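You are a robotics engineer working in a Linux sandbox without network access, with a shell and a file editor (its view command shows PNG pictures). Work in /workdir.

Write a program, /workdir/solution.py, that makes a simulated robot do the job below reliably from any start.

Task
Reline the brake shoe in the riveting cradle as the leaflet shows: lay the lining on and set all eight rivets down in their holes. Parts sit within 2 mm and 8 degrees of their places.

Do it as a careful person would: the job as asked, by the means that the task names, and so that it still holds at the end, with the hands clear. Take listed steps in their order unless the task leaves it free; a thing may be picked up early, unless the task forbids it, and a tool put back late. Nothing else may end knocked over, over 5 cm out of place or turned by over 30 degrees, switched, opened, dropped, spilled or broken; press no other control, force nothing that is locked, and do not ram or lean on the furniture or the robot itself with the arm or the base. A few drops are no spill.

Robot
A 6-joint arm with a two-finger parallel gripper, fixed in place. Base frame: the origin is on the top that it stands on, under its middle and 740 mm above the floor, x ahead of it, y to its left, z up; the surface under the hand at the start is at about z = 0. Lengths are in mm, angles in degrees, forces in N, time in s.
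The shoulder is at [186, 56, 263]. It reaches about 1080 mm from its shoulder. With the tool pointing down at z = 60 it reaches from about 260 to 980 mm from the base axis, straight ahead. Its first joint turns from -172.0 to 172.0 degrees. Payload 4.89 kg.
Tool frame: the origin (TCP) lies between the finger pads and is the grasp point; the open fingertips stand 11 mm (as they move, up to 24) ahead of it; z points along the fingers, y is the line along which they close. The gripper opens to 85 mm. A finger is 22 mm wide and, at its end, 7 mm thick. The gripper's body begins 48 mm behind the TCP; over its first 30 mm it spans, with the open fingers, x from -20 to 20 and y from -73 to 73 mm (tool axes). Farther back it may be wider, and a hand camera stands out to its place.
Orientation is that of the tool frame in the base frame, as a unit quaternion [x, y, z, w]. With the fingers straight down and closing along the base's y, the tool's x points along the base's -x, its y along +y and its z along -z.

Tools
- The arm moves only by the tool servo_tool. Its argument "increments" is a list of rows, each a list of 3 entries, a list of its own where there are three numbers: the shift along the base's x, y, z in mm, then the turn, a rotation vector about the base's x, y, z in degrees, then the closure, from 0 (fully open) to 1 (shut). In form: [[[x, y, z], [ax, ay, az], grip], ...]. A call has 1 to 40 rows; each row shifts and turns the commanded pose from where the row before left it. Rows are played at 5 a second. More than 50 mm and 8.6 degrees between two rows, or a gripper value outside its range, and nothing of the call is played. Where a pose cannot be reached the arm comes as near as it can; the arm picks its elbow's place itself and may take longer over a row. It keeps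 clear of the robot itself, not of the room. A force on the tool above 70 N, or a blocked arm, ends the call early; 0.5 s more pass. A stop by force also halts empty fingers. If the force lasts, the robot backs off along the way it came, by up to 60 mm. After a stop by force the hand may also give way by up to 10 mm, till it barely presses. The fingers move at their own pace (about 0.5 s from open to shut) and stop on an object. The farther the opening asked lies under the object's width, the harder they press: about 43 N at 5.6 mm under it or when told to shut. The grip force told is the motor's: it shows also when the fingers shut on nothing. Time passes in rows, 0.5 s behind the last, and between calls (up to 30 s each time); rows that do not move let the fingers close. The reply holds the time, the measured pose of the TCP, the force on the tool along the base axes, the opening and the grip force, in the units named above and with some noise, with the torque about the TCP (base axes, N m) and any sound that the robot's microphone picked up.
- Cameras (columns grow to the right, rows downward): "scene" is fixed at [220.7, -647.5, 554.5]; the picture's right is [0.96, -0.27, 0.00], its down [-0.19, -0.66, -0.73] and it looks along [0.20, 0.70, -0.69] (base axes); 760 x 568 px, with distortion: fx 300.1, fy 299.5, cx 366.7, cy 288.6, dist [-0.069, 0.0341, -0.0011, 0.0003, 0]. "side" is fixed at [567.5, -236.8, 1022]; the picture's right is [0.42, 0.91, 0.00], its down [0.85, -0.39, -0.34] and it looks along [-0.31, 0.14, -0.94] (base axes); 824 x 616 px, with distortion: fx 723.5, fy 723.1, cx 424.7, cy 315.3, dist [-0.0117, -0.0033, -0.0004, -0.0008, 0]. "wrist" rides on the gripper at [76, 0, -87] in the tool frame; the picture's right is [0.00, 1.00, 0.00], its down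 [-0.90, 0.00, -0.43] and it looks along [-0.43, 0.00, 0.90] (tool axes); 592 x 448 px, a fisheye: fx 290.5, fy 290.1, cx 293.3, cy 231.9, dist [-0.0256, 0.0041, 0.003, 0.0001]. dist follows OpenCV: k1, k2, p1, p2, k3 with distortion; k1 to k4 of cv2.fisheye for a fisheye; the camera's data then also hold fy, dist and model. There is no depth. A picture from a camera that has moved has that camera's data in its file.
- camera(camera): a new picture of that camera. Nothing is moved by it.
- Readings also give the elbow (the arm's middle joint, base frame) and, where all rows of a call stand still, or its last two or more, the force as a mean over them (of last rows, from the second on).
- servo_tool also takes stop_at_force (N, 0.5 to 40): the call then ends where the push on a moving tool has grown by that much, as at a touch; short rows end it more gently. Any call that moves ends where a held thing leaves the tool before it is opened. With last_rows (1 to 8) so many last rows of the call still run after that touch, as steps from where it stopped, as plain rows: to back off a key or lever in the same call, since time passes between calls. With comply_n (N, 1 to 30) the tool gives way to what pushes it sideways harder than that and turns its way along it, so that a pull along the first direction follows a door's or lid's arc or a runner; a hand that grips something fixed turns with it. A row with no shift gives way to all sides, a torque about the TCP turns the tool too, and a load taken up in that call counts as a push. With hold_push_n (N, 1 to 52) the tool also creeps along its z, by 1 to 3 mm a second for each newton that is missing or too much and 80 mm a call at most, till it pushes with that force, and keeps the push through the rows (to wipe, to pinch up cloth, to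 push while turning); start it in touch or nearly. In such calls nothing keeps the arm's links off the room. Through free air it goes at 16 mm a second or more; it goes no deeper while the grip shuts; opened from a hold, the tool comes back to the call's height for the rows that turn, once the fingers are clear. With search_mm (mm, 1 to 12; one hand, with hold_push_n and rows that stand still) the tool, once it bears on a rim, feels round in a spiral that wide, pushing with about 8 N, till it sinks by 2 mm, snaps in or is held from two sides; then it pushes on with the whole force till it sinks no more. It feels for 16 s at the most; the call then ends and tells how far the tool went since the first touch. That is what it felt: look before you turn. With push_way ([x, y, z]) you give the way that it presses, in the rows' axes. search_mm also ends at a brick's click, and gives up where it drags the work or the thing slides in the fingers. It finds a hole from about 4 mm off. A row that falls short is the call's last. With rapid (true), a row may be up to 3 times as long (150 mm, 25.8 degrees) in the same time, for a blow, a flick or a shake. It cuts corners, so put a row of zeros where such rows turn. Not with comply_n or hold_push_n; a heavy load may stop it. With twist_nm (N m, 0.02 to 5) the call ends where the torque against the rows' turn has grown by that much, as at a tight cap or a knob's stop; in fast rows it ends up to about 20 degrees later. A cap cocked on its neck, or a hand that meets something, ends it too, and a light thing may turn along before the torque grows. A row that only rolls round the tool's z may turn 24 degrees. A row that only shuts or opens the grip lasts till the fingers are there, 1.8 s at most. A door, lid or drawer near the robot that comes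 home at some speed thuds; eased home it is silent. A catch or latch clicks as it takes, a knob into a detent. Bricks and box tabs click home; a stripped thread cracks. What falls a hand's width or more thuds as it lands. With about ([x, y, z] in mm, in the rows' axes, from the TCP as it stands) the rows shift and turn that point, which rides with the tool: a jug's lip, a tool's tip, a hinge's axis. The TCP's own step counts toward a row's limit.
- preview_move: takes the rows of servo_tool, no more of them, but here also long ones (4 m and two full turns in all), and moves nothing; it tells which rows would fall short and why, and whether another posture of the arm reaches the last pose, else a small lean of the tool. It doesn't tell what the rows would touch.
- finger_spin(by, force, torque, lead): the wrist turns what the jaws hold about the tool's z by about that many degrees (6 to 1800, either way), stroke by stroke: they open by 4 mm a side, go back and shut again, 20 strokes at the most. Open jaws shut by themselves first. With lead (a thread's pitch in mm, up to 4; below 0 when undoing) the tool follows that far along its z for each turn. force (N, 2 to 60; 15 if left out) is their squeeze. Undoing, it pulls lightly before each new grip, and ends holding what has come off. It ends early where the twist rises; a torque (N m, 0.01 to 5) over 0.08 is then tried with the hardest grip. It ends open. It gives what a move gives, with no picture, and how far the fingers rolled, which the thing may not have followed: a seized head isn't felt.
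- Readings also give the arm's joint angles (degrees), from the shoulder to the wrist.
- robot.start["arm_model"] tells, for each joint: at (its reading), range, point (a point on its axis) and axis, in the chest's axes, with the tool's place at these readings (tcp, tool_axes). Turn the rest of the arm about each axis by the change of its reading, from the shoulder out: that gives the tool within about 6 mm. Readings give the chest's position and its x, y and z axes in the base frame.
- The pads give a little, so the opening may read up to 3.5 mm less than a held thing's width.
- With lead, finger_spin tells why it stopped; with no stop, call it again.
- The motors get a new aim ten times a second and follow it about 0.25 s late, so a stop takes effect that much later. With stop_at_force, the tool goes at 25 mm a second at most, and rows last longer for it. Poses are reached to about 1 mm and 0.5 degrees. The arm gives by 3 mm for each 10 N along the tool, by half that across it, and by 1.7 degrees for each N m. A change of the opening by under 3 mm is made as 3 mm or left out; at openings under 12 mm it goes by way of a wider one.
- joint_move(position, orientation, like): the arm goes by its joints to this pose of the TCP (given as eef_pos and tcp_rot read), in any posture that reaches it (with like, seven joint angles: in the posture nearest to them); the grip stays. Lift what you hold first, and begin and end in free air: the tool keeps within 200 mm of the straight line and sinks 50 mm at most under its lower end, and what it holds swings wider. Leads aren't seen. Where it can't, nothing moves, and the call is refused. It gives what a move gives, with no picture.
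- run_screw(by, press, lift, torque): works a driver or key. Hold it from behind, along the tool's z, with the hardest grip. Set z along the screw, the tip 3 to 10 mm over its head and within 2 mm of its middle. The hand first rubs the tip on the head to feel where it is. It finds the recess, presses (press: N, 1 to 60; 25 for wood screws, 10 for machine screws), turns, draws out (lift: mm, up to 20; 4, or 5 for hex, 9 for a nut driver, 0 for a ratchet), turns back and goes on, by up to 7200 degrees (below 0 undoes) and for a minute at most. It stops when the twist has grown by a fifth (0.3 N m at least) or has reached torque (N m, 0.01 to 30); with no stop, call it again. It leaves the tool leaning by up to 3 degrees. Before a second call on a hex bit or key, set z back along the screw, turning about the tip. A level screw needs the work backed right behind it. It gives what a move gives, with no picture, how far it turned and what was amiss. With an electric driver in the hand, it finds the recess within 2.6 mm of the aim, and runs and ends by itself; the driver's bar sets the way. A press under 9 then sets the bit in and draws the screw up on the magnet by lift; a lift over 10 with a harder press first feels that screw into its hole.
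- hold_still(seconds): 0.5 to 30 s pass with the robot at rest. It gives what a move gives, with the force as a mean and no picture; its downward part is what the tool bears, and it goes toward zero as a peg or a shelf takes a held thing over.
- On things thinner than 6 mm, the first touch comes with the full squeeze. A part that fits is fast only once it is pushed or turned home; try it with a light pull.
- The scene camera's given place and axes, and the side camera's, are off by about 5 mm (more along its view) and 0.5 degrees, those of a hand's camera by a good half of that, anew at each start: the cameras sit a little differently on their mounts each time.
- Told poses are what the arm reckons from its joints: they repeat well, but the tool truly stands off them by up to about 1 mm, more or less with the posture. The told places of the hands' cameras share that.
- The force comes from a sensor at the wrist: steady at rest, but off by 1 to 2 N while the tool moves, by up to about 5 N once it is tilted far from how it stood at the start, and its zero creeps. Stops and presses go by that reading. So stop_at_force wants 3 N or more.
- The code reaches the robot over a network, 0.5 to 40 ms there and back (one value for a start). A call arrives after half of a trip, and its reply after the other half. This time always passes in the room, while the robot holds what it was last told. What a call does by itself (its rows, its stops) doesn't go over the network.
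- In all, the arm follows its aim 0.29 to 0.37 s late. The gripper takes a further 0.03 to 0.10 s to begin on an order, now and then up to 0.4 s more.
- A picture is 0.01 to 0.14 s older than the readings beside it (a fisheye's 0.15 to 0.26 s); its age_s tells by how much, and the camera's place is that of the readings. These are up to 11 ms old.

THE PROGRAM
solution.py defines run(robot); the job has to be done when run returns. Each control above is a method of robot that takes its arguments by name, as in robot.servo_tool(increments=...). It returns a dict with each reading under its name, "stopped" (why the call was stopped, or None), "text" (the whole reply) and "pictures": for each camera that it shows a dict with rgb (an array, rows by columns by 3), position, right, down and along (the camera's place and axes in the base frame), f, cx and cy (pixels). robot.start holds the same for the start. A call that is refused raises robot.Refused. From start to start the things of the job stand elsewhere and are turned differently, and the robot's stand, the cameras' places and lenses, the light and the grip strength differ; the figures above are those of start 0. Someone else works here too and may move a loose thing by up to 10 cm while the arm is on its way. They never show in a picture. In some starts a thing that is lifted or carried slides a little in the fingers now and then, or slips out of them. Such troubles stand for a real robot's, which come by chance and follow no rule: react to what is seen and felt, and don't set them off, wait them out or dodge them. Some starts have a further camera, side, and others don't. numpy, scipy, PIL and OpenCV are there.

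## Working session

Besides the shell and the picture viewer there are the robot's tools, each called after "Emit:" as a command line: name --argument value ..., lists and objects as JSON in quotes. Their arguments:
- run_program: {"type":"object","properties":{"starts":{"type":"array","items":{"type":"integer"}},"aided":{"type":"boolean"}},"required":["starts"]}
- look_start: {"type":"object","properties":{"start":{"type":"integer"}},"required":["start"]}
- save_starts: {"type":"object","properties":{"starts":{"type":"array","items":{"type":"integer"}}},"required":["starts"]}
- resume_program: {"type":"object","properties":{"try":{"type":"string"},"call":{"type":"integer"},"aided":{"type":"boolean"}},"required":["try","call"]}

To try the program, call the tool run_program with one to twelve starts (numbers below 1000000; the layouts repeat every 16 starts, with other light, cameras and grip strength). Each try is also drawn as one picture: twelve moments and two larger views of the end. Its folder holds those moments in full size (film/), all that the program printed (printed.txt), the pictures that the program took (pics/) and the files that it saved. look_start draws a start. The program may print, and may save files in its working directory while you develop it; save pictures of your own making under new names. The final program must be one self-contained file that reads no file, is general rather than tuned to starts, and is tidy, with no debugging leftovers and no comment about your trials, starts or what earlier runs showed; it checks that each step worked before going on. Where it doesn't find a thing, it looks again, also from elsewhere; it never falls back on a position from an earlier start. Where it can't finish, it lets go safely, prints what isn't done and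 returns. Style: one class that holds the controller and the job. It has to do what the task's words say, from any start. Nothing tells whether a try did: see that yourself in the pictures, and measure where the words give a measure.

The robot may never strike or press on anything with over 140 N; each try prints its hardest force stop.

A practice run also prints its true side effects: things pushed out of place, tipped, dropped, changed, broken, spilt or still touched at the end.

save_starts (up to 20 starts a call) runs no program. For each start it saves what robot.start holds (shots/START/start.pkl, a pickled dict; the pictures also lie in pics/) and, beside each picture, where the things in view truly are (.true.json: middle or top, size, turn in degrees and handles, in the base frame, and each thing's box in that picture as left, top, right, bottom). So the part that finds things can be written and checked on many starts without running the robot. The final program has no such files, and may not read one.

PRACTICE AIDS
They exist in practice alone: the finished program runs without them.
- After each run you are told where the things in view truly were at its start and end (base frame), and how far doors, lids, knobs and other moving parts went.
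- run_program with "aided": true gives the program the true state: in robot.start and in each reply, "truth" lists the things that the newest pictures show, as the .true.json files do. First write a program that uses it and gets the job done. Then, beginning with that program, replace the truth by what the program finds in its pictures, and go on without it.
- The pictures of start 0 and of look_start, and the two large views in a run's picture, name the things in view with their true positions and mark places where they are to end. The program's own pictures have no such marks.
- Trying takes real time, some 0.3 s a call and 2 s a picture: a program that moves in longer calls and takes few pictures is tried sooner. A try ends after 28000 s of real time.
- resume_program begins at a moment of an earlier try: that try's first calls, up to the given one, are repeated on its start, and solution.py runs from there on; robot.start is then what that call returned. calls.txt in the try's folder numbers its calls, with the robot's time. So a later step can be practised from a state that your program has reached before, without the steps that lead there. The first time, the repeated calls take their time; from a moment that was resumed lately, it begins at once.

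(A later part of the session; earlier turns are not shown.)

```bash
cd /workdir && sleep 2; sed -n 520,1060p /tmp/cand.py
```

```text
    places = grid[margin:-margin, margin:-margin]
    vacant = np.prod([np.linalg.norm(places - pose[:2, 3], axis=2) > 150 for pose in taken], 0)
    for yaw in range(0, period, 3):
        scores = []
        for image, (_, _, pairs, _) in zip(maps, pattern):
            cells = (pairs @ turn(z=yaw)[:2, :2].T / cell).round().astype(int) + margin
            total = np.zeros((size, size), np.float32)
            for (a, b), (c, d) in cells:
                contrast = image[a:a + size, b:b + size] - image[c:c + size, d:d + size]
                total += cv2.patchNaNs(np.clip(contrast, -1, 1), 0)
            scores.append(total / len(cells))
        score = np.mean(scores, 0) * vacant
        row, column = np.unravel_index(score.argmax(), score.shape)
        if score[row, column] > best[1]:
            best = shift(*places[row, column]) @ turn(z=yaw), score[row, column]
    return best


# ---------------------------------------------------------------- what the things look like

def arch_curves(radius, bore, half_width, half_arc):
    """The rims of the eight holes and the two long edges of an arch."""
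    curves = []
    for angle, side in HOLES:
        rim, place = ring(bore), on_arch(radius, angle, side)
        rim[:, 2] = -rim[:, 0] ** 2 / (2 * radius)
        curves.append(curve(carry(place, rim), place[:3, 2]))
    for side in (-half_width, half_width):
        places = np.array([on_arch(radius, angle, side)
                           for angle in np.linspace(-half_arc, half_arc, 33)])
        curves.append(curve(places[:, :3, 3], places[1:, :3, 2]))
    return curves


def lining_outline():
    curves = arch_curves(LINING_RADIUS, COUNTERBORE, LINING_HALF_WIDTH, LINING_HALF_ARC)
    for angle in (-LINING_HALF_ARC, LINING_HALF_ARC):
        ends = [on_arch(LINING_RADIUS, angle, side * LINING_HALF_WIDTH) for side in (-1, 1)]
        curves.append(segment(ends[0][:3, 3], ends[1][:3, 3], ends[0][:3, 2]))
    return rigid_outline(curves, 0.45)


def cradle_outline():
    """The tops of the cradle's guides, and the bare shoe."""
    (start, end), (inner, outer), top = CHEEK
    cheek, stop = top - SHOE_CROWN, END_STOP[1] - SHOE_CROWN
    curves = mirrored([segment((start, outer, cheek), (end, outer, cheek), step=2),
                       segment((end, 0, stop), (end, inner, stop), step=2)])
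    return rigid_outline(curves + arch_curves(SHOE_RADIUS, SHOE_BORE, SHOE_HALF_WIDTH, 24), 0.45)


def leaflet_outline():
    """The foot of the leaflet's face and the lower part of its sides."""
    half, face = LEAFLET_HALF[0], shift(z=LEAFLET_FOOT) @ turn(x=-LEAFLET_LEAN)
    corners = carry(face, [(-half, 0, 100), (-half, 0, 0), (half, 0, 0), (half, 0, 100)])
    return rigid_outline([segment(*ends, -face[:3, 1]) for ends in pairwise(corners)], 0.1)


def pad_outline(opening):
    """The finger pads in the tool frame: their grey flanks and the far edges of their faces."""
    flank = [(11, 1.6, -2.7), (11, 6.9, -2.7), (11, 6.9, -37), (11, 1.6, -37), (11, 1.6, -2.7)]
    edges = [*zip(flank, flank[1:]), ((-10.3, 0, -5), (-10.3, 0, -33)), ((-7, 0, 0), (7, 0, 0))]
    tip = np.array([0, opening / 2, fingertip(opening)])
    curves = [segment(tip + start, tip + end, step=1.5) for start, end in edges]
    return rigid_outline(curves + [elements * (1, -1, 1) for elements in curves], -2)


def rivet_outline(eye):
    """A rivet's silhouette; its rounded edges make it look a little slimmer than it is."""
    pieces = []
    for radius, height, outward in ((7.7, -0.5, 1), (7.6, -2.2, -1), (3.7, -20.2, -1)):
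        elements = curve(ring(radius, height, int(4 * radius)), UP)
        wall_seen = elements[:, 0, :2] @ eye[:2] > radius ** 2
        pieces.append(elements[wall_seen != (outward * (eye[2] - height) > 0)])
    across = 3.7 * unit(np.cross(UP, eye))
    pieces += [segment(way - 3 * UP, way - 20 * UP, step=1.5) for way in (across, -across)]
    head, shank = np.concatenate(pieces[:2]), np.concatenate(pieces[2:])
    sight = unit(eye - shank[:, 0])
    for height in (0, -HEAD_THICK):
        passing = shank[:, 0] + sight * ((height - shank[:, 0, 2]) / (sight[:, 2] + 1e-9))[:, None]
        clear = np.hypot(passing[:, 0], passing[:, 1]) > HEAD_RADIUS
        shank, sight = shank[clear], sight[clear]
    return tuple(np.concatenate([head, shank]).swapaxes(0, 1)[:2])


def cradle_pattern():
    """A grey shoe between green guides, on a green base that stands on wood."""
    guides = [[(x * 75, y), (x * 102, y)] for x in (-1, 1) for y in (-20, -7, 7, 20)]
    guides += [[(x * along, y * 15), (x * along, y * 34)]
               for x in (-1, 1) for y in (-1, 1) for along in (78, 88)]
    base = border(rectangle(*CRADLE_BASE[:2], step=25), 7)[:, ::-1]
    return [("red", 84, np.array(guides, float), 0.15), ("red", CRADLE_BASE[2], base, 0.25)]


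def lining_pattern():
    """A grey strip on wood."""
    return [("wood", 42, border(rectangle(92, LINING_HALF_WIDTH, step=16), 10)[:, ::-1], 0.2)]


def board_pattern(half, bushes=()):
    """A pale board on the darker bench, with its brown bushes."""
    pattern = [("blue", BOARD_TOP, border(rectangle(*half, step=20), 6), 0.25)]
    if bushes:
        pairs = [[(x + 19 * a, y + 19 * b), (x + 6 * a, y + 6 * b)]
                 for x, y in bushes for a, b in ((1, 1), (-1, -1))]
        pattern.append(("blue", BUSH_TOP, np.array(pairs, float), 0.15))
    return pattern


def leaflet_pattern():
    """The white sheet's foot on the bench; the leaflet leans back towards +y."""
    half = LEAFLET_HALF[0]
    foot = [segment(start, end, step=step) for start, end, step in (
        ((-half, 24, 0), (-half, 4, 0), 4), ((-half, 0, 0), (half, 0, 0), 20),
        ((half, 4, 0), (half, 24, 0), 4))]
    return [("paper", 8, border(foot, 7), 0.8)]


def lining_guesses(views, cradle, cell=5.0, margin=18):
    """The poses, level or leaning, at which the lining's holes fall best on dark spots."""
    frame = cradle @ shift(z=-SHOE_CROWN)
    steps = [np.arange(low - margin * cell, high + margin * cell, cell)
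             for low, high in ((-430, 430), (-200, 160), (30, 135))]
    grid = carry(frame, np.stack(np.meshgrid(*steps, indexing="ij"), -1))
    dark = sum(view.sample(view.dark_spots(), view.project(grid)) for view in views)
    places = grid[margin:-margin, margin:-margin, margin:-margin]
    holes = [carry(on_arch(LINING_RADIUS, *hole), (0, 0, -3)) for hole in HOLES]
    (x, y, z), found = places.shape[:3], []
    for yaw, pitch, roll in product(range(-90, 90, 5), range(-54, 55, 6), (0, -20, 20)):
        pose = turn(z=yaw) @ turn(y=pitch) @ turn(x=roll)
        cells = (carry(pose, holes) / cell).round().astype(int) + margin
        total = sum(dark[a:a + x, b:b + y, c:c + z] for a, b, c in cells)
        pose = frame @ pose
        pose[:3, 3] = places[np.unravel_index(total.argmax(), total.shape)]
        found.append((total.max(), pose))
    return [pose for _, pose in sorted(found, key=lambda result: -result[0])[:30]]


def loose_lining(views, cradle):
    """The pose of the lining, wherever it rests face up, and the support for it."""
    sights = [(view, lining_outline()) for view in views]

    def best_of(guesses):
        fits = [fit(sights, guess, (4, 4, 4, 8, 4, 4), (7, 6, 5, 4, 3, 2, 1.5))
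                for guess in guesses]
        return max(fits, key=lambda result: result[1] * evidence(sights, result[0][None])[0])

    level = locate(views, lining_pattern(), cradle[:3, 3], 480)[0]
    level = level @ shift(z=LINING_RISE + BOARD_TOP / 2)
    near = [(view, lining_outline()) for view in best_views(views, level[:3, 3], 2) or views]
    level = best_nudge(near, level, (10, 8, 12, 0, 0, 2), 2.0)
    lining, support = fit(near, level, (3, 3, 3, 2, 3, 3))
    if support > 0.6:
        return lining, support
    lining = best_of(lining_guesses(views, cradle))[0]
    return best_of([lining @ on_arch(LINING_RADIUS, rows * 2 * HOLES[2][0]) for rows in (0, 1, -1)])


def arch_solids(crown, radius):
    """An arch as a row of boxes, one of them flat on each pair of holes."""
    return [solid(crown @ on_arch(radius, angle) @ shift(z=-20), (15, SHOE_HALF_WIDTH, 20))
            for angle in np.linspace(HOLES[4][0], HOLES[6][0], 7)]


def upright_solid(pose, x_range, y_range, top, rounding=0.0):
    """A box that stands on the bench, placed in the level frame of a pose."""
    low, high = np.array([x_range, y_range, (0, top)], float).T
    floor = shift(*pose[:2, 3]) @ turn(z=heading(pose[:3, 0]))
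    return solid(floor @ shift(*(low + high) / 2), np.abs(high - low) / 2, rounding)


def cradle_solids(cradle):
    length, width, top = CRADLE_BASE
    solids = [upright_solid(cradle, (-length, length), (-width, width), top),
              upright_solid(cradle, (-95, 95), (-SHOE_HALF_WIDTH, SHOE_HALF_WIDTH), 65)]
    for end in (-1, 1):
        solids.append(upright_solid(cradle, np.multiply(end, END_STOP[0]), (-30, 30), END_STOP[1]))
        solids += [upright_solid(cradle, np.multiply(end, CHEEK[0]), np.multiply(side, CHEEK[1]),
                                 CHEEK[2]) for side in (-1, 1)]
    return solids + arch_solids(cradle, SHOE_RADIUS)


def board_solids(board, half, bushes=()):
    return ([upright_solid(board, (-half[0], half[0]), (-half[1], half[1]), BOARD_TOP)]
            + [upright_solid(board, (x, x), (y, y), BUSH_TOP, BUSH_RADIUS) for x, y in bushes])


def leaflet_solids(leaflet):
    """The leaning sheet with a margin that grows upward, and the unseen room behind it."""
    width, length = LEAFLET_HALF
    sheet = leaflet @ turn(x=2.5 - LEAFLET_LEAN) @ shift(y=60, z=length)
    return [solid(sheet, (width, 60, length), 3),
            upright_solid(leaflet, (-900, 900), (220, 600), 1500)]


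def rivet_solids(pose):
    return [solid(pose @ shift(z=-HEAD_THICK / 2), (0, 0, HEAD_THICK / 2), HEAD_RADIUS),
            solid(pose @ shift(z=-RIVET_LENGTH / 2), (0, 0, RIVET_LENGTH / 2), SHANK_RADIUS)]


# ---------------------------------------------------------------- finding rivets

@dataclass(eq=False)
class Rivet:
    """A loose rivet: its pose, how clearly it was seen, and how often the hand missed it."""
    pose: np.ndarray
    score: float
    sure: bool = False
    misses: int = 0


def grid_of(pose, reach, cell):
    """The pose shifted over a level grid, the unshifted one first."""
    steps = sorted(np.arange(-reach, reach + cell / 2, cell), key=abs)
    poses = np.tile(pose, (len(steps) ** 2, 1, 1))
    poses[:, :2, 3] += list(product(steps, steps))
    return poses


def rivet_match(views, poses, layer="brass"):
    """How well the views show a rivet's silhouette with brass inside it, for each pose.

    The layer "shine" also takes anything white for brass; it serves where a rivet is expected.
    """
    inside = np.vstack([ring(4.5, -1, 6)[1:], [(0, 0, -1), (0, 0, -8), (0, 0, -13)]])
    edges, brass = [], []
    for view in views:
        pixels, normals = edge_pixels(view, rivet_outline, poses)
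        strength = edge_strength(view, pixels, normals) * view.sample(view.free, pixels)
        edges.append(strength.mean(1))
        brass.append(view.sample(view.layers[layer], view.project(carry(poses, inside))).mean(1))
    return np.mean(edges, 0) * np.sqrt((np.mean(brass, 0) + np.max(brass, 0)) / 2)


def best_views(views, point, count=4):
    """The views that see a point most steeply and closely."""
    def remoteness(view):
        way = view.camera[:3, 3] - point
        return np.linalg.norm(way) / unit(way)[2] ** 2
    return sorted((view for view in views if view.sees(point)), key=remoteness)[:count]


def rivet_near(views, point, grounds, reach=7.5):
    """The rivet that rests near a point at one of these heights, and how well it matches."""
    views = best_views(views, point)
    if not views:
        return None, 0.0
    standing, upside_down = shift(z=RIVET_LENGTH), turn(x=180)
    lying = [turn(z=yaw) @ shift(8, 0, LYING_HEIGHT) @ turn(y=LYING_TILT)
             for yaw in range(0, 360, 20)]
    results = []
    for rests in ([standing], [upside_down], lying):
        best, best_score = None, -1.0
        for rest, ground in product(rests, grounds):
            poses = grid_of(shift(*point[:2], ground) @ rest, reach, 1.5)
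            scores = rivet_match(views, poses)
            if scores.max() > best_score:
                best, best_score = poses[scores.argmax()], scores.max()
        best = settle_rivet(views, best)
        results.append((best, rivet_match(views, best[None])[0]))
        if results[-1][1] > CLEAR_RIVET:
            break
    return max(results, key=lambda result: result[1])


def fit_rivet(views, pose, axes, spread):
    """Fit a rivet that may be off by the spread along and about the axes of another frame."""
    frame = axes.copy()
    frame[:3, 3] = carry(pose, (0, 0, -HEAD_THICK / 2))
    rest = inverse(frame) @ pose

    def outline(eye):
        points, ways = rivet_outline(carry(inverse(rest), eye))
        return carry(rest, points), ways @ rest[:3, :3].T
    return fit([(view, outline) for view in views], frame, spread, (3, 2, 1.5))[0] @ rest


def settle_rivet(views, pose):
    """Fit a rivet that rests on something level."""
    return fit_rivet(views, pose, np.eye(4), (2, 2, 0, 0, 0, 0 if abs(pose[2, 2]) > 0.9 else 8))


def rivet_anyhow(views, point, possible):
    """The rivet whose bulk is at a point, whichever way it leans, and how well it matches.

    Of the possible poses, one that leaves brass unexplained counts for less.
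    """
    def brass(views):
        return sum(view.sample(view.layers["brass"], view.project(point + 4 * moves)).sum()
                   for view in views)

    moves, found = np.array(list(product((0, -2, 2, -4, 4), repeat=3))), []
    for slant in range(0, 181, 20):
        best = []
        for yaw in np.linspace(0, 360, 1 + int(17 * np.sin(np.radians(slant))), endpoint=False):
            poses = np.tile(turn(z=yaw) @ turn(y=slant) @ shift(z=5), (len(moves), 1, 1))
            poses[:, :3, 3] += point + moves
            scores = rivet_match(views, poses)
            best.append((scores.max(), poses[scores.argmax()]))
        for _, pose in sorted(best, key=lambda result: -result[0])[:2]:
            pose = fit_rivet(views, pose, pose, (2, 2, 2, 10, 10, 0))
            if possible(pose):
                unexplained = brass(without_rivet(views, pose)) / (brass(views) + 1e-6)
                found.append((pose, rivet_match(views, pose[None])[0], unexplained))
    return max(found, key=lambda result: result[1] - result[2] / 2, default=(None, 0.0))[:2]


def brass_spots(views, centre, reach, cell=2.0):
    """Places on the bench where the views show a spot of brass."""
    steps = np.arange(-reach, reach, cell)
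    grid = np.dstack(np.meshgrid(steps, steps, indexing="ij")) + centre[:2]
    spots = np.zeros(grid.shape[:2])
    for height in (LYING_HEIGHT, RIVET_LENGTH, BOARD_TOP + RIVET_LENGTH):
        brass = np.nan_to_num(top_down(views, "brass", grid, height))
        spot = ndimage.gaussian_filter(brass, 3 / cell) - ndimage.gaussian_filter(brass, 10 / cell)
        np.maximum(spots, spot, out=spots)
    peaks = (spots > 0.17) & (spots == ndimage.maximum_filter(spots, int(14 / cell)))
    return [np.r_[place, BOARD_TOP] for place in grid[peaks]]


def brass_bulks(views, centre, reach, cell=2.5):
    """Points in the room at which at least two of the views show brass."""
    steps = np.arange(-reach, reach, cell)
    grid = np.stack(np.meshgrid(centre[0] + steps, centre[1] + steps, np.arange(0, 135, cell)), -1)
    brass = []
    for view in views:
        pixels = view.project(grid)
        brass.append(view.sample(view.layers["brass"], pixels) * view.sample(view.free, pixels))
    brass = np.sort(brass, 0)
    bulk = ndimage.gaussian_filter((brass[-2] + brass[-3:].min(0)) / 2, 3 / cell)
    peaks = (bulk > 0.3) & (bulk == ndimage.maximum_filter(bulk, int(14 / cell)))
    return grid[peaks][np.argsort(-bulk[peaks])]


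def without_rivet(views, pose):
    """Copies of the views in which the brass of this rivet is wiped out."""
    views = [copy(view) for view in views]
    for view in views:
        view.layers = {"brass": view.layers["brass"].copy()}
        hull = cv2.convexHull(edge_pixels(view, rivet_outline, pose[None])[0][0].astype(np.int32))
        cv2.fillConvexPoly(view.layers["brass"], hull, 0)
        cv2.polylines(view.layers["brass"], [hull], True, 0, 3)
    return views


def sift_rivets(views, found):
    """The true ones of these (pose, score), the clearest first; no brass serves two of them."""
    rivets = []
    for pose, _ in sorted(found, key=lambda result: -result[1]):
        seeing = [] if pose is None else best_views(views, pose[:3, 3])
        score = rivet_match(seeing, pose[None])[0] if seeing else 0.0
        if score > LEAST_RIVET:
            rivets.append(Rivet(pose, score))
            views = without_rivet(views, pose)
    return rivets


def held_rivet(view, expected):
    """The pose in the tool frame of a rivet between the pads, and how well it matches.

    A view can't tell a slide along its line of sight, so only slides across that are tried.
    """
    head = carry(expected, (0, 0, -HEAD_THICK / 2))
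    across = unit(np.cross((0, 1, 0), head - view.mount[:3, 3]) + (1, 0, 0))
    slides = sorted(np.arange(-10, 10.1, 0.5), key=abs)
    best, best_score = None, -1.0
    for tilt, roll in product((0, -6, 6, -12, 12, -20, 20, -30, 30), (0, -5, 5, -10, 10)):
        rest = shift(*head) @ turn(roll, tilt) @ shift(*-head) @ expected
        poses = view.hand @ np.array([shift(*slide * across) @ rest for slide in slides])
        unlikeliness = np.abs(slides) / 100 + np.hypot(tilt, roll) / 300
        scores = rivet_match([view], poses, "shine") - unlikeliness
        if scores.max() > best_score:
            best, best_score = poses[scores.argmax()], scores.max()
    axes = view.hand @ turn(y=-np.degrees(np.arcsin(across[2])))
    best = fit_rivet([view], best, axes, (1, 0.3, 0, 2, 3, 2))
    return inverse(view.hand) @ best, rivet_match([view], best[None], "shine")[0]


def hole_shows(view, hole):
    """What a slanting view shows in a hole: "seated", "empty" or "other"; None if it can't tell.

    A seated head lies below the lining's face, so that the hole's far wall shows beyond it.
    """
    eye = carry(inverse(hole), view.camera[:3, 3])
    slant = np.hypot(*eye[:2]) / max(eye[2], 1)
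    if not 0.33 < slant < 1.2 or np.linalg.norm(eye) > 280:
        return None
    sunk, far = np.array([SEAT_DEPTH * slant, 0, 0]), slice(8, 17)
    zones = (ring(3.5, 0, 8) + sunk / 2, ring(HEAD_RADIUS - 2)[far] + sunk,
             ring(HEAD_RADIUS + 0.1)[far] + sunk / 2, ring(COUNTERBORE + 2.3))
    pixels = [view.project(carry(hole @ turn(z=heading(eye)), zone)) for zone in zones]
    shown = [view.sample(view.free, zone) > 0.5 for zone in pixels]
    if np.mean(np.concatenate(shown[:3])) < 0.85 or shown[3].mean() < 0.5:
        return None
    colour = np.dstack([view.layers["yellow"], view.layers["green"]])
    middle, edge, wall, around = (view.sample(colour, zone[ok]) for zone, ok in zip(
        pixels, (shown[0], shown[1] & shown[2], shown[1] & shown[2], shown[3])))
    plain = np.median(around, 0)
    glare = np.clip(plain[1] + 0.1, 5.4, 5.52)
    head = np.mean((middle[:, 0] > plain[0] + 0.3) | (middle[:, 1] > glare))
    sunken = np.mean((wall < edge - 0.17).any(1))
    beside = np.mean((around[:, 0] > plain[0] + 0.3) | (around[:, 1] > max(plain[1] + 0.15, 5.38)))
    if beside > 0.1:
        return "other"
    return "seated" if head > 0.85 and sunken > 0.5 else "empty" if head < 0.6 else "other"


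# ---------------------------------------------------------------- ways to hold the parts

@dataclass
class Held:
    """A part in the hand: its pose in the tool frame, its width, and the tries left with it."""
    pose: np.ndarray
    width: float
    tries: int = 2

    def is_rivet(self):
        return self.width < LINING_HALF_WIDTH

    def spheres(self):
        if self.is_rivet():
            return np.c_[carry(self.pose, [(0, 0, -17), (0, 0, -2)]), (6, 8)]
        return np.array([[*carry(self.pose @ on_arch(LINING_RADIUS, angle, side), (0, 0, -6)), 10]
                         for angle in range(-30, 31, 6) for side in (-20, 20)])


def rivet_hold(tilt):
    """A rivet in the tool frame, held by its head and tilted so much about the closing line.

    The head sits near the pads' leading edge or corner, so that most of the shank sticks out.
    """
    slope = max(abs(np.tan(np.radians(tilt))), 1e-3)
    from_tip, from_edge = min(3.3 + slope / 2, 4.3), min(3.3 + 0.5 / slope, PAD_HALF_WIDTH)
    across = -np.sign(tilt) * (PAD_HALF_WIDTH - from_edge)
    return (shift(across, 0, fingertip(2 * HEAD_RADIUS) - from_tip) @ turn(y=180.0 - tilt)
            @ shift(z=HEAD_THICK / 2))


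def rivet_holds(tilt):
    """The ways to take a rivet that leans so much by its head, as its poses in the tool frame."""
    if tilt < 25:
        return [rivet_hold(angle) for angle in (0, 10, -10, 20, -20, 30)]
    holds = [rivet_hold(tilt + lean) for lean in (-30, -20, -10, -4, 0, 6)]
    return holds + [turn(z=180) @ hold for hold in holds]


def pinches(rivet):
    """All ways in which the pads meet a rivet from opposite sides: poses, openings and costs.

    Lengthwise, a pad has to reach past the middle of the shank's end, or it rides up the shank.
    """
    def contact(points, among, side):
        reach = np.where(among, side * points[..., 1], -99)
        touching = reach > reach.max(1, keepdims=True) - 0.6
        return (points * touching[..., None]).sum(1) / touching.sum(1, keepdims=True), touching

    shank = [ring(SHANK_RADIUS, -depth, 12) for depth in range(6, 22, 3)]
    skin = np.vstack([ring(HEAD_RADIUS, -depth) for depth in (0, HEAD_THICK)] + shank)
    leans = [(np.eye(4), 3)] + [(turn(*spin), 15) for lean in (12, 24, 36, 48)
                                for spin in ring(lean, 0, 12)[1:]]
    turns = np.array([turn(z=heading(rivet[:3, 2])) @ lean @ hand_pose((0, 0, 0), yaw)
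                      for lean, step in leans for yaw in range(0, 360, step)])
    grasps, openings, costs = [], [], []
    for along, across, depth in product((-1.5, -10, -16), (0, -4, 4, -7, 7), (3.3, 4.5, 6)):
        tips = shift(*carry(rivet, (0, 0, along))) @ turns @ shift(across, 0, depth)
        points = carry(inverse(tips), carry(rivet, skin))
        margin = np.minimum(PAD_HALF_WIDTH - np.abs(points[..., 0]), -points[..., 2])
        (left, on_left), (right, on_right) = (contact(points, margin > 0, side) for side in (1, -1))
        high, low = (contact(points, margin > -1.5, side)[0][:, 1] for side in (1, -1))
        cover = np.minimum((margin * on_left).max(1), (margin * on_right).max(1))
        skew = np.degrees(np.arccos(np.clip(unit(left - right)[:, 1], -1, 1)))
        tips[:, :3, 3] += tips[:, :3, 1] * (high + low)[:, None] / 2
        rides_up = (high - low > 18) & (margin[:, -len(shank[-1]):].mean(1) < 0.5)
        good = (cover > 1) & (skew < 35) & ~rides_up
        grasps.append(tips[good] @ shift(z=-fingertip(2 * HEAD_RADIUS)))
        openings.append(3 * np.ceil(np.maximum(high - low + 5, 14)[good] / 3))
        costs.append((skew / 4 + 5 * np.maximum(3 - cover, 0))[good])
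    return map(np.concatenate, (grasps, openings, costs))


def lining_hold(tilt, angle, spin):
    """The lining in the tool frame, held across its arch with the fingertips clear of the shoe."""
    reach = LINING_THICK - 2 - PAD_HALF_WIDTH * abs(np.sin(np.radians(tilt)))
    return (shift(z=fingertip(2 * LINING_HALF_WIDTH)) @ turn(y=180.0 - tilt) @ shift(z=reach)
            @ inverse(on_arch(LINING_RADIUS, angle)) @ turn(z=spin))


def lean_of(poses):
    """How far the tool is from pointing straight down."""
    return np.degrees(np.arccos(np.clip(-poses[..., 2, 2], -1, 1)))


# ---------------------------------------------------------------- the job

class Reliner:
    """The controller, what it knows of the bench, and the job."""

    def __init__(self, robot):
        self.robot = robot
        self.reading = robot.start
        self.aim = self.pose()
        self.opening = FULL_OPENING
        self.held = None
        self.told_mount = inverse(self.aim) @ camera_pose(robot.start["pictures"]["wrist"])
        self.mount = self.told_mount
        self.cradle = self.lining = self.leaflet = self.depot = None
        self.boards = []
        self.rivets = []
        self.doubts = []
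        self.attempt, self.mishaps = self.aim, []
        self.searches = self.lap = 0
        self.lining_laid = self.upset = False
        self.seated = [False] * len(HOLES)

    # ------------------------------------------------------------ moving

    def pose(self):
        pose = shift(*self.reading["eef_pos"])
        pose[:3, :3] = Rotation.from_quat(self.reading["tcp_rot"]).as_matrix()
        return pose

    def load(self):
        """The downward force on the hand, after rows that stood still."""
        return -self.reading["mean force"][2]

    def flipped(self):
        return self.reading["joint angles"][5] < 0

    def joints(self):
        return joints_of(self.aim[None], self.flipped())[0]

    def lag(self):
        """What has to be added to an aim nearby for the hand to get there."""
        return self.aim @ inverse(self.pose())

    def rows(self, poses):
        grip = float(np.clip(1 - self.opening / FULL_OPENING, 0, 1))
        steps = map(difference, [self.aim, *poses[:-1]], poses)
        return [[move.tolist(), spin.tolist(), grip] for move, spin in steps]

    def play(self, poses, rest=1, **guard):
```

```bash
cd /workdir && sleep 2; sed -n 1120,1384p /tmp/cand.py; echo ......; sed -n 1450,1500p /tmp/cand.py; echo ......; sed -n 1542,1598p /tmp/cand.py
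```

```text
    def room(self, poses, spheres):
        """For each pose, the least distance of the spheres from the bench and its things."""
        points = carry(poses.reshape(-1, 4, 4), spheres[:, :3])
        return (self.distance(points) - spheres[:, 3]).min(1).reshape(poses.shape[:-2])

    def arm_room(self, joints, spheres):
        """For each posture, the room left to the robot itself, and between wrist and things."""
        wrists = self.distance(arm_of(joints)[2]).min(1) - WRIST_RADIUS
        return np.minimum(body_room(joints, spheres), wrists)

    def bulk(self):
        """The hand and what it holds, as spheres."""
        if self.held:
            return np.vstack([hand_spheres(self.held.width), self.held.spheres()])
        return np.vstack([hand_spheres(self.reading["opening"]), hand_spheres(self.opening)])

    def effort(self, ways):
        """A cost for each run of poses, with the wrist plain and flipped.

        Far from here, leaning or cramped costs more; so does flipping with a part in the hand,
        and so does whatever is like an attempt that went wrong.
        """
        costs, burden = [], lean_of(ways[:, 0]) / 5
        for mishap in self.mishaps:
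            change = inverse(mishap) @ ways[:, 0]
            near = np.linalg.norm(change[:, :3, 3], axis=1) < 45
            burden += 4 * (near & (change[:, 0, 0] > 0.8))
        for flipped in (False, True):
            joints = joints_of(ways.reshape(-1, 4, 4), flipped)
            body = self.arm_room(joints, hand_spheres(30)).reshape(ways.shape[:2]).min(1)
            cost = (np.abs(joints[::ways.shape[1]] - self.joints()).max(1) / 60
                    + burden + np.maximum(15 - body, 0) / 4 + 3 * np.maximum(-body, 0)
                    + (flipped != self.flipped()) * (10 if self.held else 1))
            costs.append(np.where(body > -8, cost, np.inf))
        return np.array(costs)

    def back_off(self, spheres):
        """If these spheres are close to something, move the hand back or up, where that helps."""
        poses = np.array([self.aim, self.aim @ shift(z=-30), shift(z=30) @ self.aim])
        if self.room(poses, spheres)[0] < 15:
            with suppress(Trouble):
                self.line(poses[self.room(poses, self.bulk()).argmax()], 8)

    def make_room(self):
        """Before the empty fingers open or close, take them to where they have room for it."""
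        wanted, spheres = self.opening, self.bulk()
        if not self.held and abs(wanted - self.reading["opening"]) > 5:
            self.opening = self.reading["opening"]
            self.back_off(spheres)
            self.back_off(spheres)
            self.opening = wanted

    def draw_back(self):
        """Take the hand away from the things, and then from the robot's body, if it is close."""
        if not self.held and self.reading["opening"] > RIVET_WIDTHS[0]:
            self.opening = max(self.opening, RELEASE_OPENING)
        spheres = self.bulk()
        self.back_off(spheres)
        with suppress(Trouble):
            if body_room(self.joints()[None], spheres)[0] < 0:
                steps = product((0, -18, 18), repeat=3)
                poses = np.array([shift(*step) @ self.aim for step in steps])
                body = body_room(joints_of(poses, self.flipped()), spheres)
                self.line(poses[np.minimum(body, self.room(poses, spheres)).argmax()], 8)

    def in_reach(self, poses):
        """Ask the robot whether it can run through these poses."""
        try:
            reply = self.robot.preview_move(increments=self.rows(poses))
        except self.robot.Refused:
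            return False
        return "fall short" not in reply["text"]

    def route(self, goal, beyond=()):
        """Poses to a posture, and on through those beyond, clear of everything; or None.

        Only near its ends may the way be as tight as they are.
        """
        start, spheres = self.joints(), self.bulk()
        ends = arm_of(np.array([start, goal]))[0]
        end_room = self.room(ends, spheres)
        least_room = min(end_room.min() - 2, 15)
        least_arm_room = min(self.arm_room(np.array([start, goal]), spheres).min() - 2, 0)

        @cache
        def free(here, there):
            joints = sweep(here, there, 3)
            poses = arm_of(joints)[0]
            from_ends = np.linalg.norm(poses[:, None, :3, 3] - ends[:, :3, 3], axis=2).min(1)
            wanted = np.maximum(least_room, np.minimum(from_ends / 5 - 12, 8))
            return ((self.room(poses, spheres) >= wanted).all()
                    and self.arm_room(joints, spheres).min() >= least_arm_room)

        def length(stops):
            places = arm_of(np.array(stops))[0][:, :3, 3]
            return np.linalg.norm(np.diff(places, axis=0), axis=1).sum()

        if end_room[1] < 0:
            return None
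        outs, backs = perches(start), perches(goal)
        paths = [[outs[0], out, back, backs[0], *map(tuple, beyond)]
                 for out, back in product(outs, backs)]
        for stops in sorted(paths, key=length):
            legs = [leg for leg in pairwise(stops) if leg[0] != leg[1]]
            if all(free(*leg) for leg in legs[::-1]):
                postures = [posture for leg in legs for posture in (*sweep(*leg), leg[1])]
                return arm_of(np.array(postures or [goal]))[0]
        return None

    def flip(self):
        """Turn the wrist over, well above the bench; tell whether there was room for that."""
        now = self.joints()
        for swing in sorted(range(-60, 61, 15), key=abs):
            stops = np.c_[[now[0] + swing] * 2, WRIST_FLIP, [np.clip(now[5], -120, 120)] * 2]
            first, last = stops[::-1] if self.flipped() else stops
            roomy = self.room(arm_of(sweep(first, last))[0], self.bulk()).min() > 45
            if roomy and (poses := self.route(first, [last])) is not None:
                self.play(poses)
                return True
        return False

    def travel(self, ways, costs=0.0):
        """Go to the start of the cheapest run of poses that the arm can do; give its number."""
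        self.make_room()
        ways = np.array(ways)
        starts = np.array([joints_of(ways[:, 0], flipped) for flipped in (False, True)])
        costs = costs + np.zeros((2, len(ways)))
        for _ in range(14):
            totals = costs + self.effort(ways)
            choice = np.unravel_index(totals.argmin(), totals.shape)
            if not np.isfinite(totals[choice]):
                break
            if choice[0] != self.flipped():
                if not self.flip():
                    costs[choice[0]] = np.inf
                continue
            poses = self.route(starts[choice])
            if poses is not None:
                few = poses[::-(len(poses) // 30 + 1)][::-1]
                if self.in_reach([*few, *ways[choice[1], 1:]]):
                    self.attempt = ways[choice[1], 0]
                    self.play(poses)
                    return choice[1]
            costs[np.abs(starts - starts[choice]).max(2) < 20] += 1.5
            costs[choice] = np.inf
        raise Trouble("the arm finds no free way")

    # ------------------------------------------------------------ looking

    def screens(self):
        """What may hide a rivet: the robot's base plate, and the cradle with the lining on it."""
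        if not self.lining_laid:
            return []
        return [base_plate()] + cradle_solids(self.cradle) + arch_solids(self.lining, LINING_RADIUS)

    def look(self):
        picture = self.robot.camera(camera="wrist")["pictures"]["wrist"]
        hand = camera_pose(picture) @ inverse(self.told_mount)
        return View(picture, hand, self.mount, self.reading["opening"], self.screens())

    def look_at(self, target, eyes, yaw=None):
        """A view of the target from one of these places, the earlier ones preferred."""
        outward = unit((target - SHOULDER) * (1, 1, 0))
        places = [(rank + out / 15 + up / 15, eye + out * outward + up * UP)
                  for rank, eye in enumerate(eyes) for out, up in ((0, 0), (40, 0), (80, 30))]
        turns = [hand_pose((0, 0, 0), spin + (yaw or 0), lean)
                 for spin in range(0, 360, 20) for lean in (0, 12, 24, -12, -24)]
        poses, costs = [], []
        for (cost, eye), pose in product(places, turns):
            sight = unit(target - eye) @ pose[:3, :3]
            aside = np.degrees(np.arccos(np.clip(sight @ BEST_SIGHT, -1, 1)))
            if aside < 22:
                poses.append(shift(*eye - pose[:3, :3] @ self.mount[:3, 3]) @ pose)
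                askew = 0 if yaw is None else abs(wrap(heading(-pose[:3, 0]) - yaw)) / 5
                costs.append(cost + aside / 8 + askew)
        poses = np.array(poses)
        costs = np.where(self.room(poses, self.bulk()) > 15, costs, np.inf)
        self.travel(poses[:, None], costs)
        return self.look()

    def look_down(self, places, height, openings=()):
        """Views from above these places of the cradle's frame; those out of reach are left out."""
        views, yaw = [], heading(self.cradle[:3, 1])
        for index, (along, across) in enumerate(places):
            eye = carry(self.cradle, (along, across, height - SHOE_CROWN))
            target = carry(self.cradle, (along, across + height / 8, -SHOE_CROWN))
            if openings:
                self.opening = openings[index]
            with suppress(Trouble):
                views.append(self.look_at(target, [eye], yaw))
        return views

    def look_around(self, point, distance, count=2):
        """Views of a point from well-separated directions, past the cradle where that can be."""
        views = []
        for _ in range(count):
            ways = [(turn(z=spin) @ turn(y=slant))[:3, 2]
                    for slant in (20, 35) for spin in range(0, 360, 60)] + [UP]
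            ways = [way for way in ways if all(
                way @ unit(view.camera[:3, 3] - point) < 0.88 for view in views)]
            ways = [way for way in ways if not hidden(point, point + way, self.screens())] or ways
            ways.sort(key=lambda way: -way @ unit(carry(self.aim, self.mount[:3, 3]) - point))
            with suppress(Trouble):
                views.append(self.look_at(point, [point + distance * way for way in ways]))
        return views

    def calibrate(self, views):
        """Find how the camera sits on the hand from where the views show the finger pads."""
        sights = []
        for view in map(copy, views):
            view.hand, view.free = np.eye(4), view.lens
            sights.append((view, pad_outline(view.opening)))
        error = best_nudge(sights[-3:], np.eye(4), (9, 9, 9, 0, 0, 0), 1.0)
        error, support = fit(sights, error, (3, 3, 3, 0.2, 0.2, 0.2))
        if support < 0.4:
            raise Trouble("the finger pads are not made out")
        self.mount = inverse(error) @ self.mount
        for view in views:
            view.remount(self.mount)

    def find_cradle(self):
        """Look from high up, from one side after another, till the cradle shows."""
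        views = []
        for bearing in (0, 35, -35, 70, -70):
            pose = turn(z=bearing) @ hand_pose((400, 0, 380), 0)
            with suppress(Trouble):
                self.travel([[pose]], [[0.0], [np.inf]])
                views.append(self.look())
                cradle, match = locate(views, cradle_pattern(), np.array([250.0, 0.0]), 520)
                if match > 0.7:
                    if cradle[:2, 1] @ (cradle[:2, 3] - SHOULDER[:2]) < 0:
                        cradle = cradle @ turn(z=180)
                    self.cradle = cradle @ shift(z=SHOE_CROWN)
                    return views
        raise Trouble("the cradle is not found")

    def fit_cradle(self, views, span):
        """Place the cradle anew, taking it to be off by so many mm at most."""
        sights = [(view, cradle_outline()) for view in views]
        guess = best_nudge(sights, self.cradle, (span, span, 0, 0, 0, span / 2), 1.5)
        cradle, support = fit(sights, guess, (2, 2, 1, 0, 0, 1))
        if support < 0.4:
            raise Trouble("the cradle is not made out")
        self.cradle = cradle

    def map_bench(self, views):
        """Place the leaflet and the boards."""
        centre = self.cradle[:3, 3]
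        leaflet, match = locate(views, leaflet_pattern(), centre, 350, 360)
        if match < 0.6:
            raise Trouble("the leaflet is not found")
        sights = [(view, leaflet_outline()) for view in views]
        fitted, support = fit(sights, leaflet @ shift(y=3), (4, 4, 0, 0, 0, 2), (8, 6, 4, 3, 2))
        self.leaflet, self.boards = fitted if support > 0.5 else leaflet, []
        for half, bushes in ((RIVET_BOARD_HALF, BUSHES), (LINING_BOARD_HALF, ())):
            board, match = locate(views, board_pattern(half, bushes), centre, 420,
                                  360 if bushes else 180, [known[0] for known in self.boards])
            if match > 0.6:
                outline = rigid_outline(rectangle(*half, BOARD_TOP))
                sights = [(view, outline) for view in best_views(views, board[:3, 3], 3)]
                board = fit(sights, board, (4, 4, 0, 0, 0, 3), (6, 4, 3, 2))[0]
                self.boards.append((board, half, bushes))

    def take_stock(self):
......
        if close and len(views) > 1:
            rest = views
            for rivet in sift_rivets(views, found):
                rest = without_rivet(rest, rivet.pose) if rivet.score > FAIR_RIVET else rest
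            points = [point for point in brass_bulks(rest, centre, reach)
                      if -7 < self.distance(point[None])[0] < 22
                      and len(best_views(rest, point)) > 1]
            leaning = [rivet_anyhow(best_views(rest, point), point, self.can_rest)
                       for point in points[:3]]
            found += [(pose, 0.9 * score) for pose, score in leaning]
        found = [rivet for rivet in map(judged, sift_rivets(views, found)) if rivet]
        self.rivets = found + [old for old in known if not inside(old.pose[:3, 3]) and all(
            np.linalg.norm(old.pose[:3, 3] - new.pose[:3, 3]) > 12 for new in found)]

    def survey_rivets(self, variant):
        """Search the whole bench for loose rivets; each variant looks from other places."""
        self.opening = FULL_OPENING
        near, far = ((-85, 10), (20, -110), (-130, 60))[variant % 3]
        alongs = np.array([-290, -150, -30, 90, 200, 300, 400]) - 35 * (variant % 3)
        views = self.look_down(list(zip(alongs, cycle((near, far)))), 290)
        if len(views) < 3:
            raise Trouble("the bench cannot be looked over")
        self.map_bench(views)
        self.note_rivets(views, self.cradle[:3, 3], 540, False)

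    def search_on(self):
        """Look for more rivets: twice over the whole bench, then closely, a part at a time."""
        self.lap, step = divmod(self.searches, len(SEARCH_PLACES) + 2)
        self.searches += 1
        if self.lap > 2:
            raise Trouble("no further rivet is found")
        if step < 2:
            self.survey_rivets(2 * self.lap + step)
        else:
            along, across = SEARCH_PLACES[step - 2]
            self.search_near(carry(self.cradle, (along - 40 * self.lap, across, 0)))

    def search_near(self, point):
        """Look closely round a place, and note the rivets that are loose or seated there."""
        along, across, _ = np.abs(carry(inverse(self.cradle), point))
        on_cradle = along < 115 and across < 45 and point[2] > 45
        self.opening = FULL_OPENING
        views = self.look_around(np.r_[point[:2], 90 if on_cradle else 15], 210, 3)
        if along < 200 and across < 130:
            for index in range(len(HOLES)):
                state = self.hole_state(index, views)
                self.seated[index] = state == "seated" if state else self.seated[index]
        self.note_rivets(views, point, 130, True)

    # ------------------------------------------------------------ handling

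......
    def resting_ways(self):
        """Ways to put the held part where the lining lay at first, a rivet as upright as may be.

        Where the fingers stand out beyond the part, it is let go just above the board.
        """
        places = [(self.depot @ turn(z=yaw), 0) for yaw in (0, 180)]
        if self.held.is_rivet():
            rests = ((RIVET_LENGTH, 0, 0), (LYING_HEIGHT + 1, LYING_TILT, 25), (8.5, 120, 40),
                     (1, 180, 60))
            places = [
                (self.depot @ shift(along, 0, height - LINING_RISE) @ turn(z=yaw) @ turn(y=tilt)
                 @ turn(z=spin), cost) for along in (0, 45, -45) for height, tilt, cost in rests
                for yaw in range(0, 360 if tilt % 180 else 1, 30) for spin in range(0, 360, 20)]
        goals, costs = map(np.array, zip(*[
            (shift(z=lift) @ place @ inverse(self.held.pose), cost + 9 * lift)
            for place, cost in places for lift in (0, 5, 12)]))
        free = lean_of(goals) < 65
        free[free] = self.room(goals[free], hand_spheres(self.held.width + 12)) > 0
        return np.stack([shift(z=40) @ goals, goals], 1), np.where(free, costs, np.inf)

    def put_aside(self):
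        """Put the held part down in the open, to be taken anew."""
        goal = self.present(self.resting_ways)[0]
        self.line(shift(z=12) @ goal)
        self.line(self.lag() @ shift(z=-1) @ goal, 2, stop_at_force=5)
        self.doubts.append(carry(goal, self.held.pose[:3, 3]))
        self.let_go(self.held.width + 12, -goal[:3, 2])

    # ------------------------------------------------------------ the lining

    def fit_lining(self, views, guess, spans):
        """The lining's pose near a guess, or None if the views don't show it there."""
        sights = [(view, lining_outline()) for view in views]
        lining, support = fit(sights, best_nudge(sights, guess, spans, 2.0), (3, 3, 3, 2, 3, 3))
        return lining if support > 0.5 else None

    def find_lining(self, views=()):
        """Find the lining in these views or, failing that, in new ones from above."""
        for places in ((), ((270, 0), (0, -40), (-130, 30), (-270, -20)),
                       ((-400, -90), (-220, 40), (-100, -90), (20, 40), (150, -90))):
            views = self.look_down(places, 330) if places else views
            lining, support = loose_lining(views, self.cradle) if views else (None, 0.0)
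            if support > 0.55:
                self.lining = lining
                return
        raise Trouble("the lining is not found")

    def bed(self):
        return self.cradle @ shift(z=LINING_THICK)

    def laying_way(self, held, start):
        """The hand's poses from abreast of a place, along the cradle's axis, down on the shoe."""
        along = np.clip(carry(inverse(self.cradle), start[:3, 3])[0], -230, 230)
        stops = (along, CARRY_HEIGHT), (along / 2, CARRY_HEIGHT), (0, CARRY_HEIGHT), (0, -4)
        return [self.bed() @ shift(x, 0, z) @ inverse(held) for x, z in stops]

    def pick_lining(self):
```

```bash
cd /workdir && sleep 2; sed -n '1684,$p' /tmp/cand.py
```

```text
    def setting_ways(self, index, held=None):
        """For each turn about a hole: the hand's poses before and in it, and what depth costs."""
        hole, held = self.hole(index), self.held.pose if held is None else held
        depths = np.arange(SET_DEPTH + 2, 12.4, -0.25)
        goals = np.array([[hole @ turn(z=spin) @ shift(z=RIVET_LENGTH - depth) @ inverse(held)
                           for depth in depths] for spin in range(0, 360, 15)])
        free = self.room(goals, hand_spheres(RELEASE_OPENING)) > 0.3
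        deepest = free.argmax(1)
        goals = goals[np.arange(len(goals)), deepest]
        ways = np.stack([shift(*hole[:3, 2] * (SET_DEPTH + 12)) @ goals, goals], 1)
        short = np.maximum(SET_DEPTH - depths[deepest], 0)
        return ways, np.where(free.any(1), 5 * short + short ** 2, np.inf)

    def crowding(self, grasps, opening, slack=0.0):
        """What it costs that the open hand comes close to things on its way to these grasps.

        At the way's end, where it stops at a touch, it may be thought to graze them by the slack.
        """
        passing = np.stack([grasps @ shift(z=-back) for back in (0, 14, 30)], 1)
        room = self.room(passing, hand_spheres(opening))
        free, least = (room + (slack, 0, 0) > 0.5).all(1), room.min(1)
        costs = np.maximum(7 - least, 0) ** 2 / 3 + 8 * np.maximum(0.5 - least, 0)
        return np.where(free, costs, np.inf)

    def drawbacks(self, grasps, rivet):
        """What it costs that the pads may catch something else, or the camera miss the rivet."""
        gap = np.array([(x, y, fingertip(16) - 2, 0) for x in (-12.5, 0, 12.5) for y in (-4, 4)])
        eyes = (grasps @ shift(z=-LOOK_BACK) @ self.mount)[:, :3, 3]
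        return (10 * np.maximum(-self.room(grasps, gap), 0)
                + 12 * hidden(rivet[:3, 3], eyes, self.screens()))

    def head_grips(self, rivet, index):
        """Grasps of a rivet's head, their openings, and their costs with its setting counted in."""
        tilt = np.degrees(np.arccos(np.clip(rivet[2, 2], -1, 1)))
        level = shift(*rivet[:3, 3]) @ turn(z=heading(rivet[:3, 2])) @ turn(y=tilt)
        grasps, costs = [], []
        for held in rivet_holds(tilt):
            turned = np.array([level @ turn(z=spin) @ inverse(held) for spin in range(0, 360, 10)])
            picking = np.where(lean_of(turned) < 45, self.crowding(turned, PICK_OPENING), np.inf)
            setting = np.zeros(2)
            if np.isfinite(picking).any():
                ways, depth_costs = self.setting_ways(index, held)
                setting = (self.effort(ways) + depth_costs).min(1)
                setting = np.minimum(setting, min(setting.min() + 10, 40 + held[2, 2] * 10))
            grasps += list(turned)
            costs.append(picking + self.drawbacks(turned, rivet) + setting[:, None])
        return np.array(grasps), np.full(len(grasps), PICK_OPENING), np.hstack(costs)

    def any_grips(self, rivet):
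        """The best grasps that at least serve to move a rivet, their openings and their costs."""
        grasps, openings, costs = pinches(rivet)
        tips = np.array([(x, y, fingertip(16), 0) for x in (-11, 11) for y in (-10, 10)])
        costs[self.room(grasps, tips) < -GRAZE - 2] = np.inf
        for opening in np.unique(openings):
            these = (openings == opening) & np.isfinite(costs)
            costs[these] += self.crowding(grasps[these], opening, GRAZE)
        these = np.isfinite(costs)
        grasps, openings = grasps[these], openings[these]
        costs = costs[these] + self.drawbacks(grasps, rivet)
        best = np.argsort(costs + self.effort(grasps[:, None] @ shift(z=-25)).min(0))[:400]
        return grasps[best], openings[best], costs[best]

    def choose_rivet(self, index):
        """The next rivet. One on the cradle is in the way; one that lies suits an outer hole."""
        def trouble(rivet):
            place, upright = rivet.pose[:3, 3], rivet.pose[2, 2]
            blocking = np.linalg.norm(place - self.hole(index)[:3, 3]) < 25
            return (rivet.misses + max(0.65 - rivet.score, 0) * 5 + (upright < -0.7)
                    + (upright < 0.7) * (1.5 if index < 4 else -0.2) - 4 * (place[2] > 50)
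                    - 20 * blocking + np.linalg.norm(place[:2] - self.aim[:2, 3]) / 5000)

        while not self.rivets or not (rivet := min(self.rivets, key=trouble)).sure:
            if self.rivets:
                self.search_near(rivet.pose[:3, 3])
                self.rivets = [other for other in self.rivets if other is not rivet]
            else:
                self.search_on()
        return rivet

    def last_look(self, rivet):
        """The pose of the rivet before the fingers, made finer unless something hides it."""
        view = self.look()
        pose = settle_rivet([view], rivet.pose)
        match, move = rivet_match([view], pose[None], "shine")[0], difference(rivet.pose, pose)[0]
        head, tip = (hidden(end, view.camera[:3, 3], view.screens)
                     for end in carry(rivet.pose, [(0, 0, 0), (0, 0, -RIVET_LENGTH)]))
        if not head and match > (0.3 if rivet.misses > 1 else 0.5) and np.linalg.norm(move) < 4:
            return pose
        if head or tip:
            return rivet.pose
        raise Trouble("a rivet is not as it was seen")

    def pick_rivet(self, rivet, index):
        """Take a rivet by its head, for this hole; where that can't be, move it into the open."""
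        self.rivets.remove(rivet)
        grasps, openings, costs = self.head_grips(rivet.pose, index)
        awkward = rivet.misses > 1 or not np.isfinite(costs).any()
        if awkward:
            grasps, openings, costs = self.any_grips(rivet.pose)
        self.rivets.append(rivet)
        self.opening, rivet.misses, rivet.sure = PICK_OPENING, rivet.misses + 1, False
        if not len(grasps):
            raise Trouble("a rivet lies where the fingers cannot take it")
        choice = self.travel(np.stack([grasps @ shift(z=-LOOK_BACK), grasps], 1), costs)
        self.doubts.append(rivet.pose[:3, 3])
        pose = self.last_look(rivet)
        grasp, self.opening = pose @ inverse(rivet.pose) @ grasps[choice], openings[choice]
        drawn = np.array([shift(*pose[:3, 2] * way) @ grasp for way in (20, 35)])
        lengthwise = pose[2, 2] > 0.5 and self.room(drawn, hand_spheres(16)).min() > 2
        self.take(grasp, pose, RIVET_WIDTHS, 16, pose[:3, 2] if lengthwise else -grasp[:3, 2])
        self.doubts.pop()
        self.rivets.remove(rivet)
        if awkward or abs(self.held.width - 2 * HEAD_RADIUS) > 2:
            self.held.tries = 0

    def set_rivet(self, index):
        """Put the held rivet's shank into a hole as far as the fingers allow; let it drop home.

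        A shank that stops on the counterbore's floor pecks for the hole; one above it gives up.
        """
        self.held.tries -= 1
        goal, view = self.present(partial(self.setting_ways, index))
        if view is None:
            raise Trouble("the rivet is not made out in the hand")
        correction = self.lining_in(view) @ inverse(self.lining)
        hole, goal = correction @ self.hole(index), correction @ goal
        axis, side = hole[:3, 2], goal[:3, 1]
        depth = -carry(inverse(hole) @ goal @ self.held.pose, (0, 0, -RIVET_LENGTH))[2]
        self.line(shift(*axis * (depth - 2)) @ goal, 6)
        lag = self.lag()
        for count, offset in enumerate(PECKS @ [np.cross(side, axis), side]):
            aim = lag @ shift(*offset) @ goal
            if count:
                height = (self.aim[:3, 3] - aim[:3, 3]) @ axis + 3
                self.play([shift(*axis * 3) @ self.aim, shift(*axis * height) @ aim])
            self.line(aim, 2.5, stop_at_force=10)
            left = (self.pose()[:3, 3] - goal[:3, 3]) @ axis
            if left < 1.8 + 0.2 * count:
                return self.let_go(RELEASE_OPENING, axis)
            if left > depth - SEAT_DEPTH:
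                break
        self.line(shift(*axis * depth) @ self.aim, 8)
        self.doubts.append(hole[:3, 3])
        self.upset = True
        raise Trouble("a rivet does not go into its hole")

    def press_rivet(self, index):
        """Press a rivet that sticks in its hole down with shut fingertips; stir it if cocked."""
        hole, self.opening = self.hole(index), 0.0
        goals = np.array([hole @ shift(z=fingertip(0) + 0.5) @ turn(z=spin) @ turn(y=180)
                          for spin in range(0, 360, 15)])
        ways = np.stack([goals @ shift(z=-25), goals], 1)
        free = self.room(goals, hand_spheres(0)) > 0
        above, goal = ways[self.travel(ways, np.where(free, 0.0, np.inf))]
        for _ in range(3):
            self.line(goal, 2.5, stop_at_force=10)
            if (self.pose()[:3, 3] - goal[:3, 3]) @ hole[:3, 2] < 2:
                break
            self.play([self.aim @ shift(*point) for point in (*ring(3.5, 1.2, 12), (0, 0, 1.2))])
        self.line(above @ shift(z=-8), 8)
        self.grip(RELEASE_OPENING)

    def inspect_hole(self, index):
        """What a close, slanting look shows in a hole."""
        hole, eye = self.hole(index), carry(self.aim, self.mount[:3, 3])
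        eyes = [carry(hole @ turn(z=spin) @ turn(y=28), (0, 0, 185)) for spin in range(0, 360, 45)]
        eyes.sort(key=lambda place: np.linalg.norm(place - eye))
        self.opening = 50.0
        return self.hole_state(index, [self.look_at(hole[:3, 3], eyes[1:])])

    def check_rivet(self, index, views):
        """Make sure that a rivet's head is down on its seat; press it down if it sticks."""
        state = self.hole_state(index, views)
        self.seated[index] = False
        self.doubts.append(self.hole(index)[:3, 3])
        if state != "seated":
            state = self.inspect_hole(index) or self.inspect_hole(index)
        if state == "other":
            self.press_rivet(index)
            state = self.hole_state(index, [self.look()])
            state = state if state == "seated" else self.inspect_hole(index)
        if state != "seated":
            self.upset = True
            raise Trouble("a rivet is not down in its hole")
        self.seated[index] = True
        self.doubts.pop()

    def place_rivet(self, index):
        if self.upset:
            self.take_stock()
        if not self.held:
            while self.doubts:
                self.search_near(self.doubts.pop())
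            if self.seated[index]:
                return
            self.pick_rivet(self.choose_rivet(index), index)
        if not self.held.tries:
            self.put_aside()
            raise Trouble("a rivet had to be put down again")
        self.set_rivet(index)
        self.check_rivet(index, [self.look()])

    # ------------------------------------------------------------ the whole job

    def get_bearings(self):
        """Find the cradle, the camera's place on the hand, the other things and the lining."""
        self.line(shift(z=max(385 - self.aim[2, 3], 0)) @ self.aim, 40)
        views = self.find_cradle()
        views += self.look_down(((270, -20), (0, -20), (-250, -20)), 400, (60, 35, 20))
        self.calibrate(views)
        self.fit_cradle(best_views(views, self.cradle[:3, 3], 3), 12)
        self.map_bench(views)
        self.opening = FULL_OPENING
        self.find_lining(views)
        self.fit_cradle(self.look_down([(0, -20)], 290), 3)

    def place_rivets(self):
        """Set the rivets that are lacking, the inner ones first, and look the whole over."""
        for index in range(len(HOLES)):
            self.persist(partial(self.place_rivet, index), 16)
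        views = self.look_over_cradle()
        for index in range(len(HOLES)):
            self.check_rivet(index, views)

    def persist(self, step, tries):
        """Do a step; after trouble, draw the hand back and try again."""
        for left in range(tries - 1, -1, -1):
            try:
                return step()
            except Trouble:
                self.mishaps.append(self.attempt)
                self.draw_back()
                if not left:
                    raise

    def clear_off(self):
        """Put down whatever is held, and take the hand away from the work."""
        with suppress(Trouble):
            if self.held:
                self.put_aside()
        with suppress(Trouble):
            if self.held:
                self.line(shift(z=-self.aim[2, 3]) @ self.aim, 5, stop_at_force=5)
                self.let_go(FULL_OPENING, UP)
        with suppress(Trouble):
            if self.room(self.aim[None], self.bulk())[0] < 60 and self.leaflet is not None:
                self.look_down([(0, -20)], 330)

    def run(self):
        try:
            self.persist(self.get_bearings, 3)
            self.persist(self.place_lining, 8)
            self.persist(self.place_rivets, 2)
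        except Trouble as trouble:
            print(f"Stopped: {trouble}.")
        self.clear_off()
        if not self.lining_laid:
            print("Not done: the lining is not on the shoe.")
        if not all(self.seated):
            print(f"Not done: {self.seated.count(False)} of the eight rivets are not set.")


def run(robot):
    Reliner(robot).run()
```

```bash
cd /workdir && cp /tmp/cand.py solution.py && cp solution.py final_v5.py && cp -r parts parts_v13 && python3 -m py_compile solution.py && awk 'length>100' solution.py | wc -l; grep -nE "open\(|pickle|truth|imwrite|np\.save|np\.load" solution.py
```

```text
0
```

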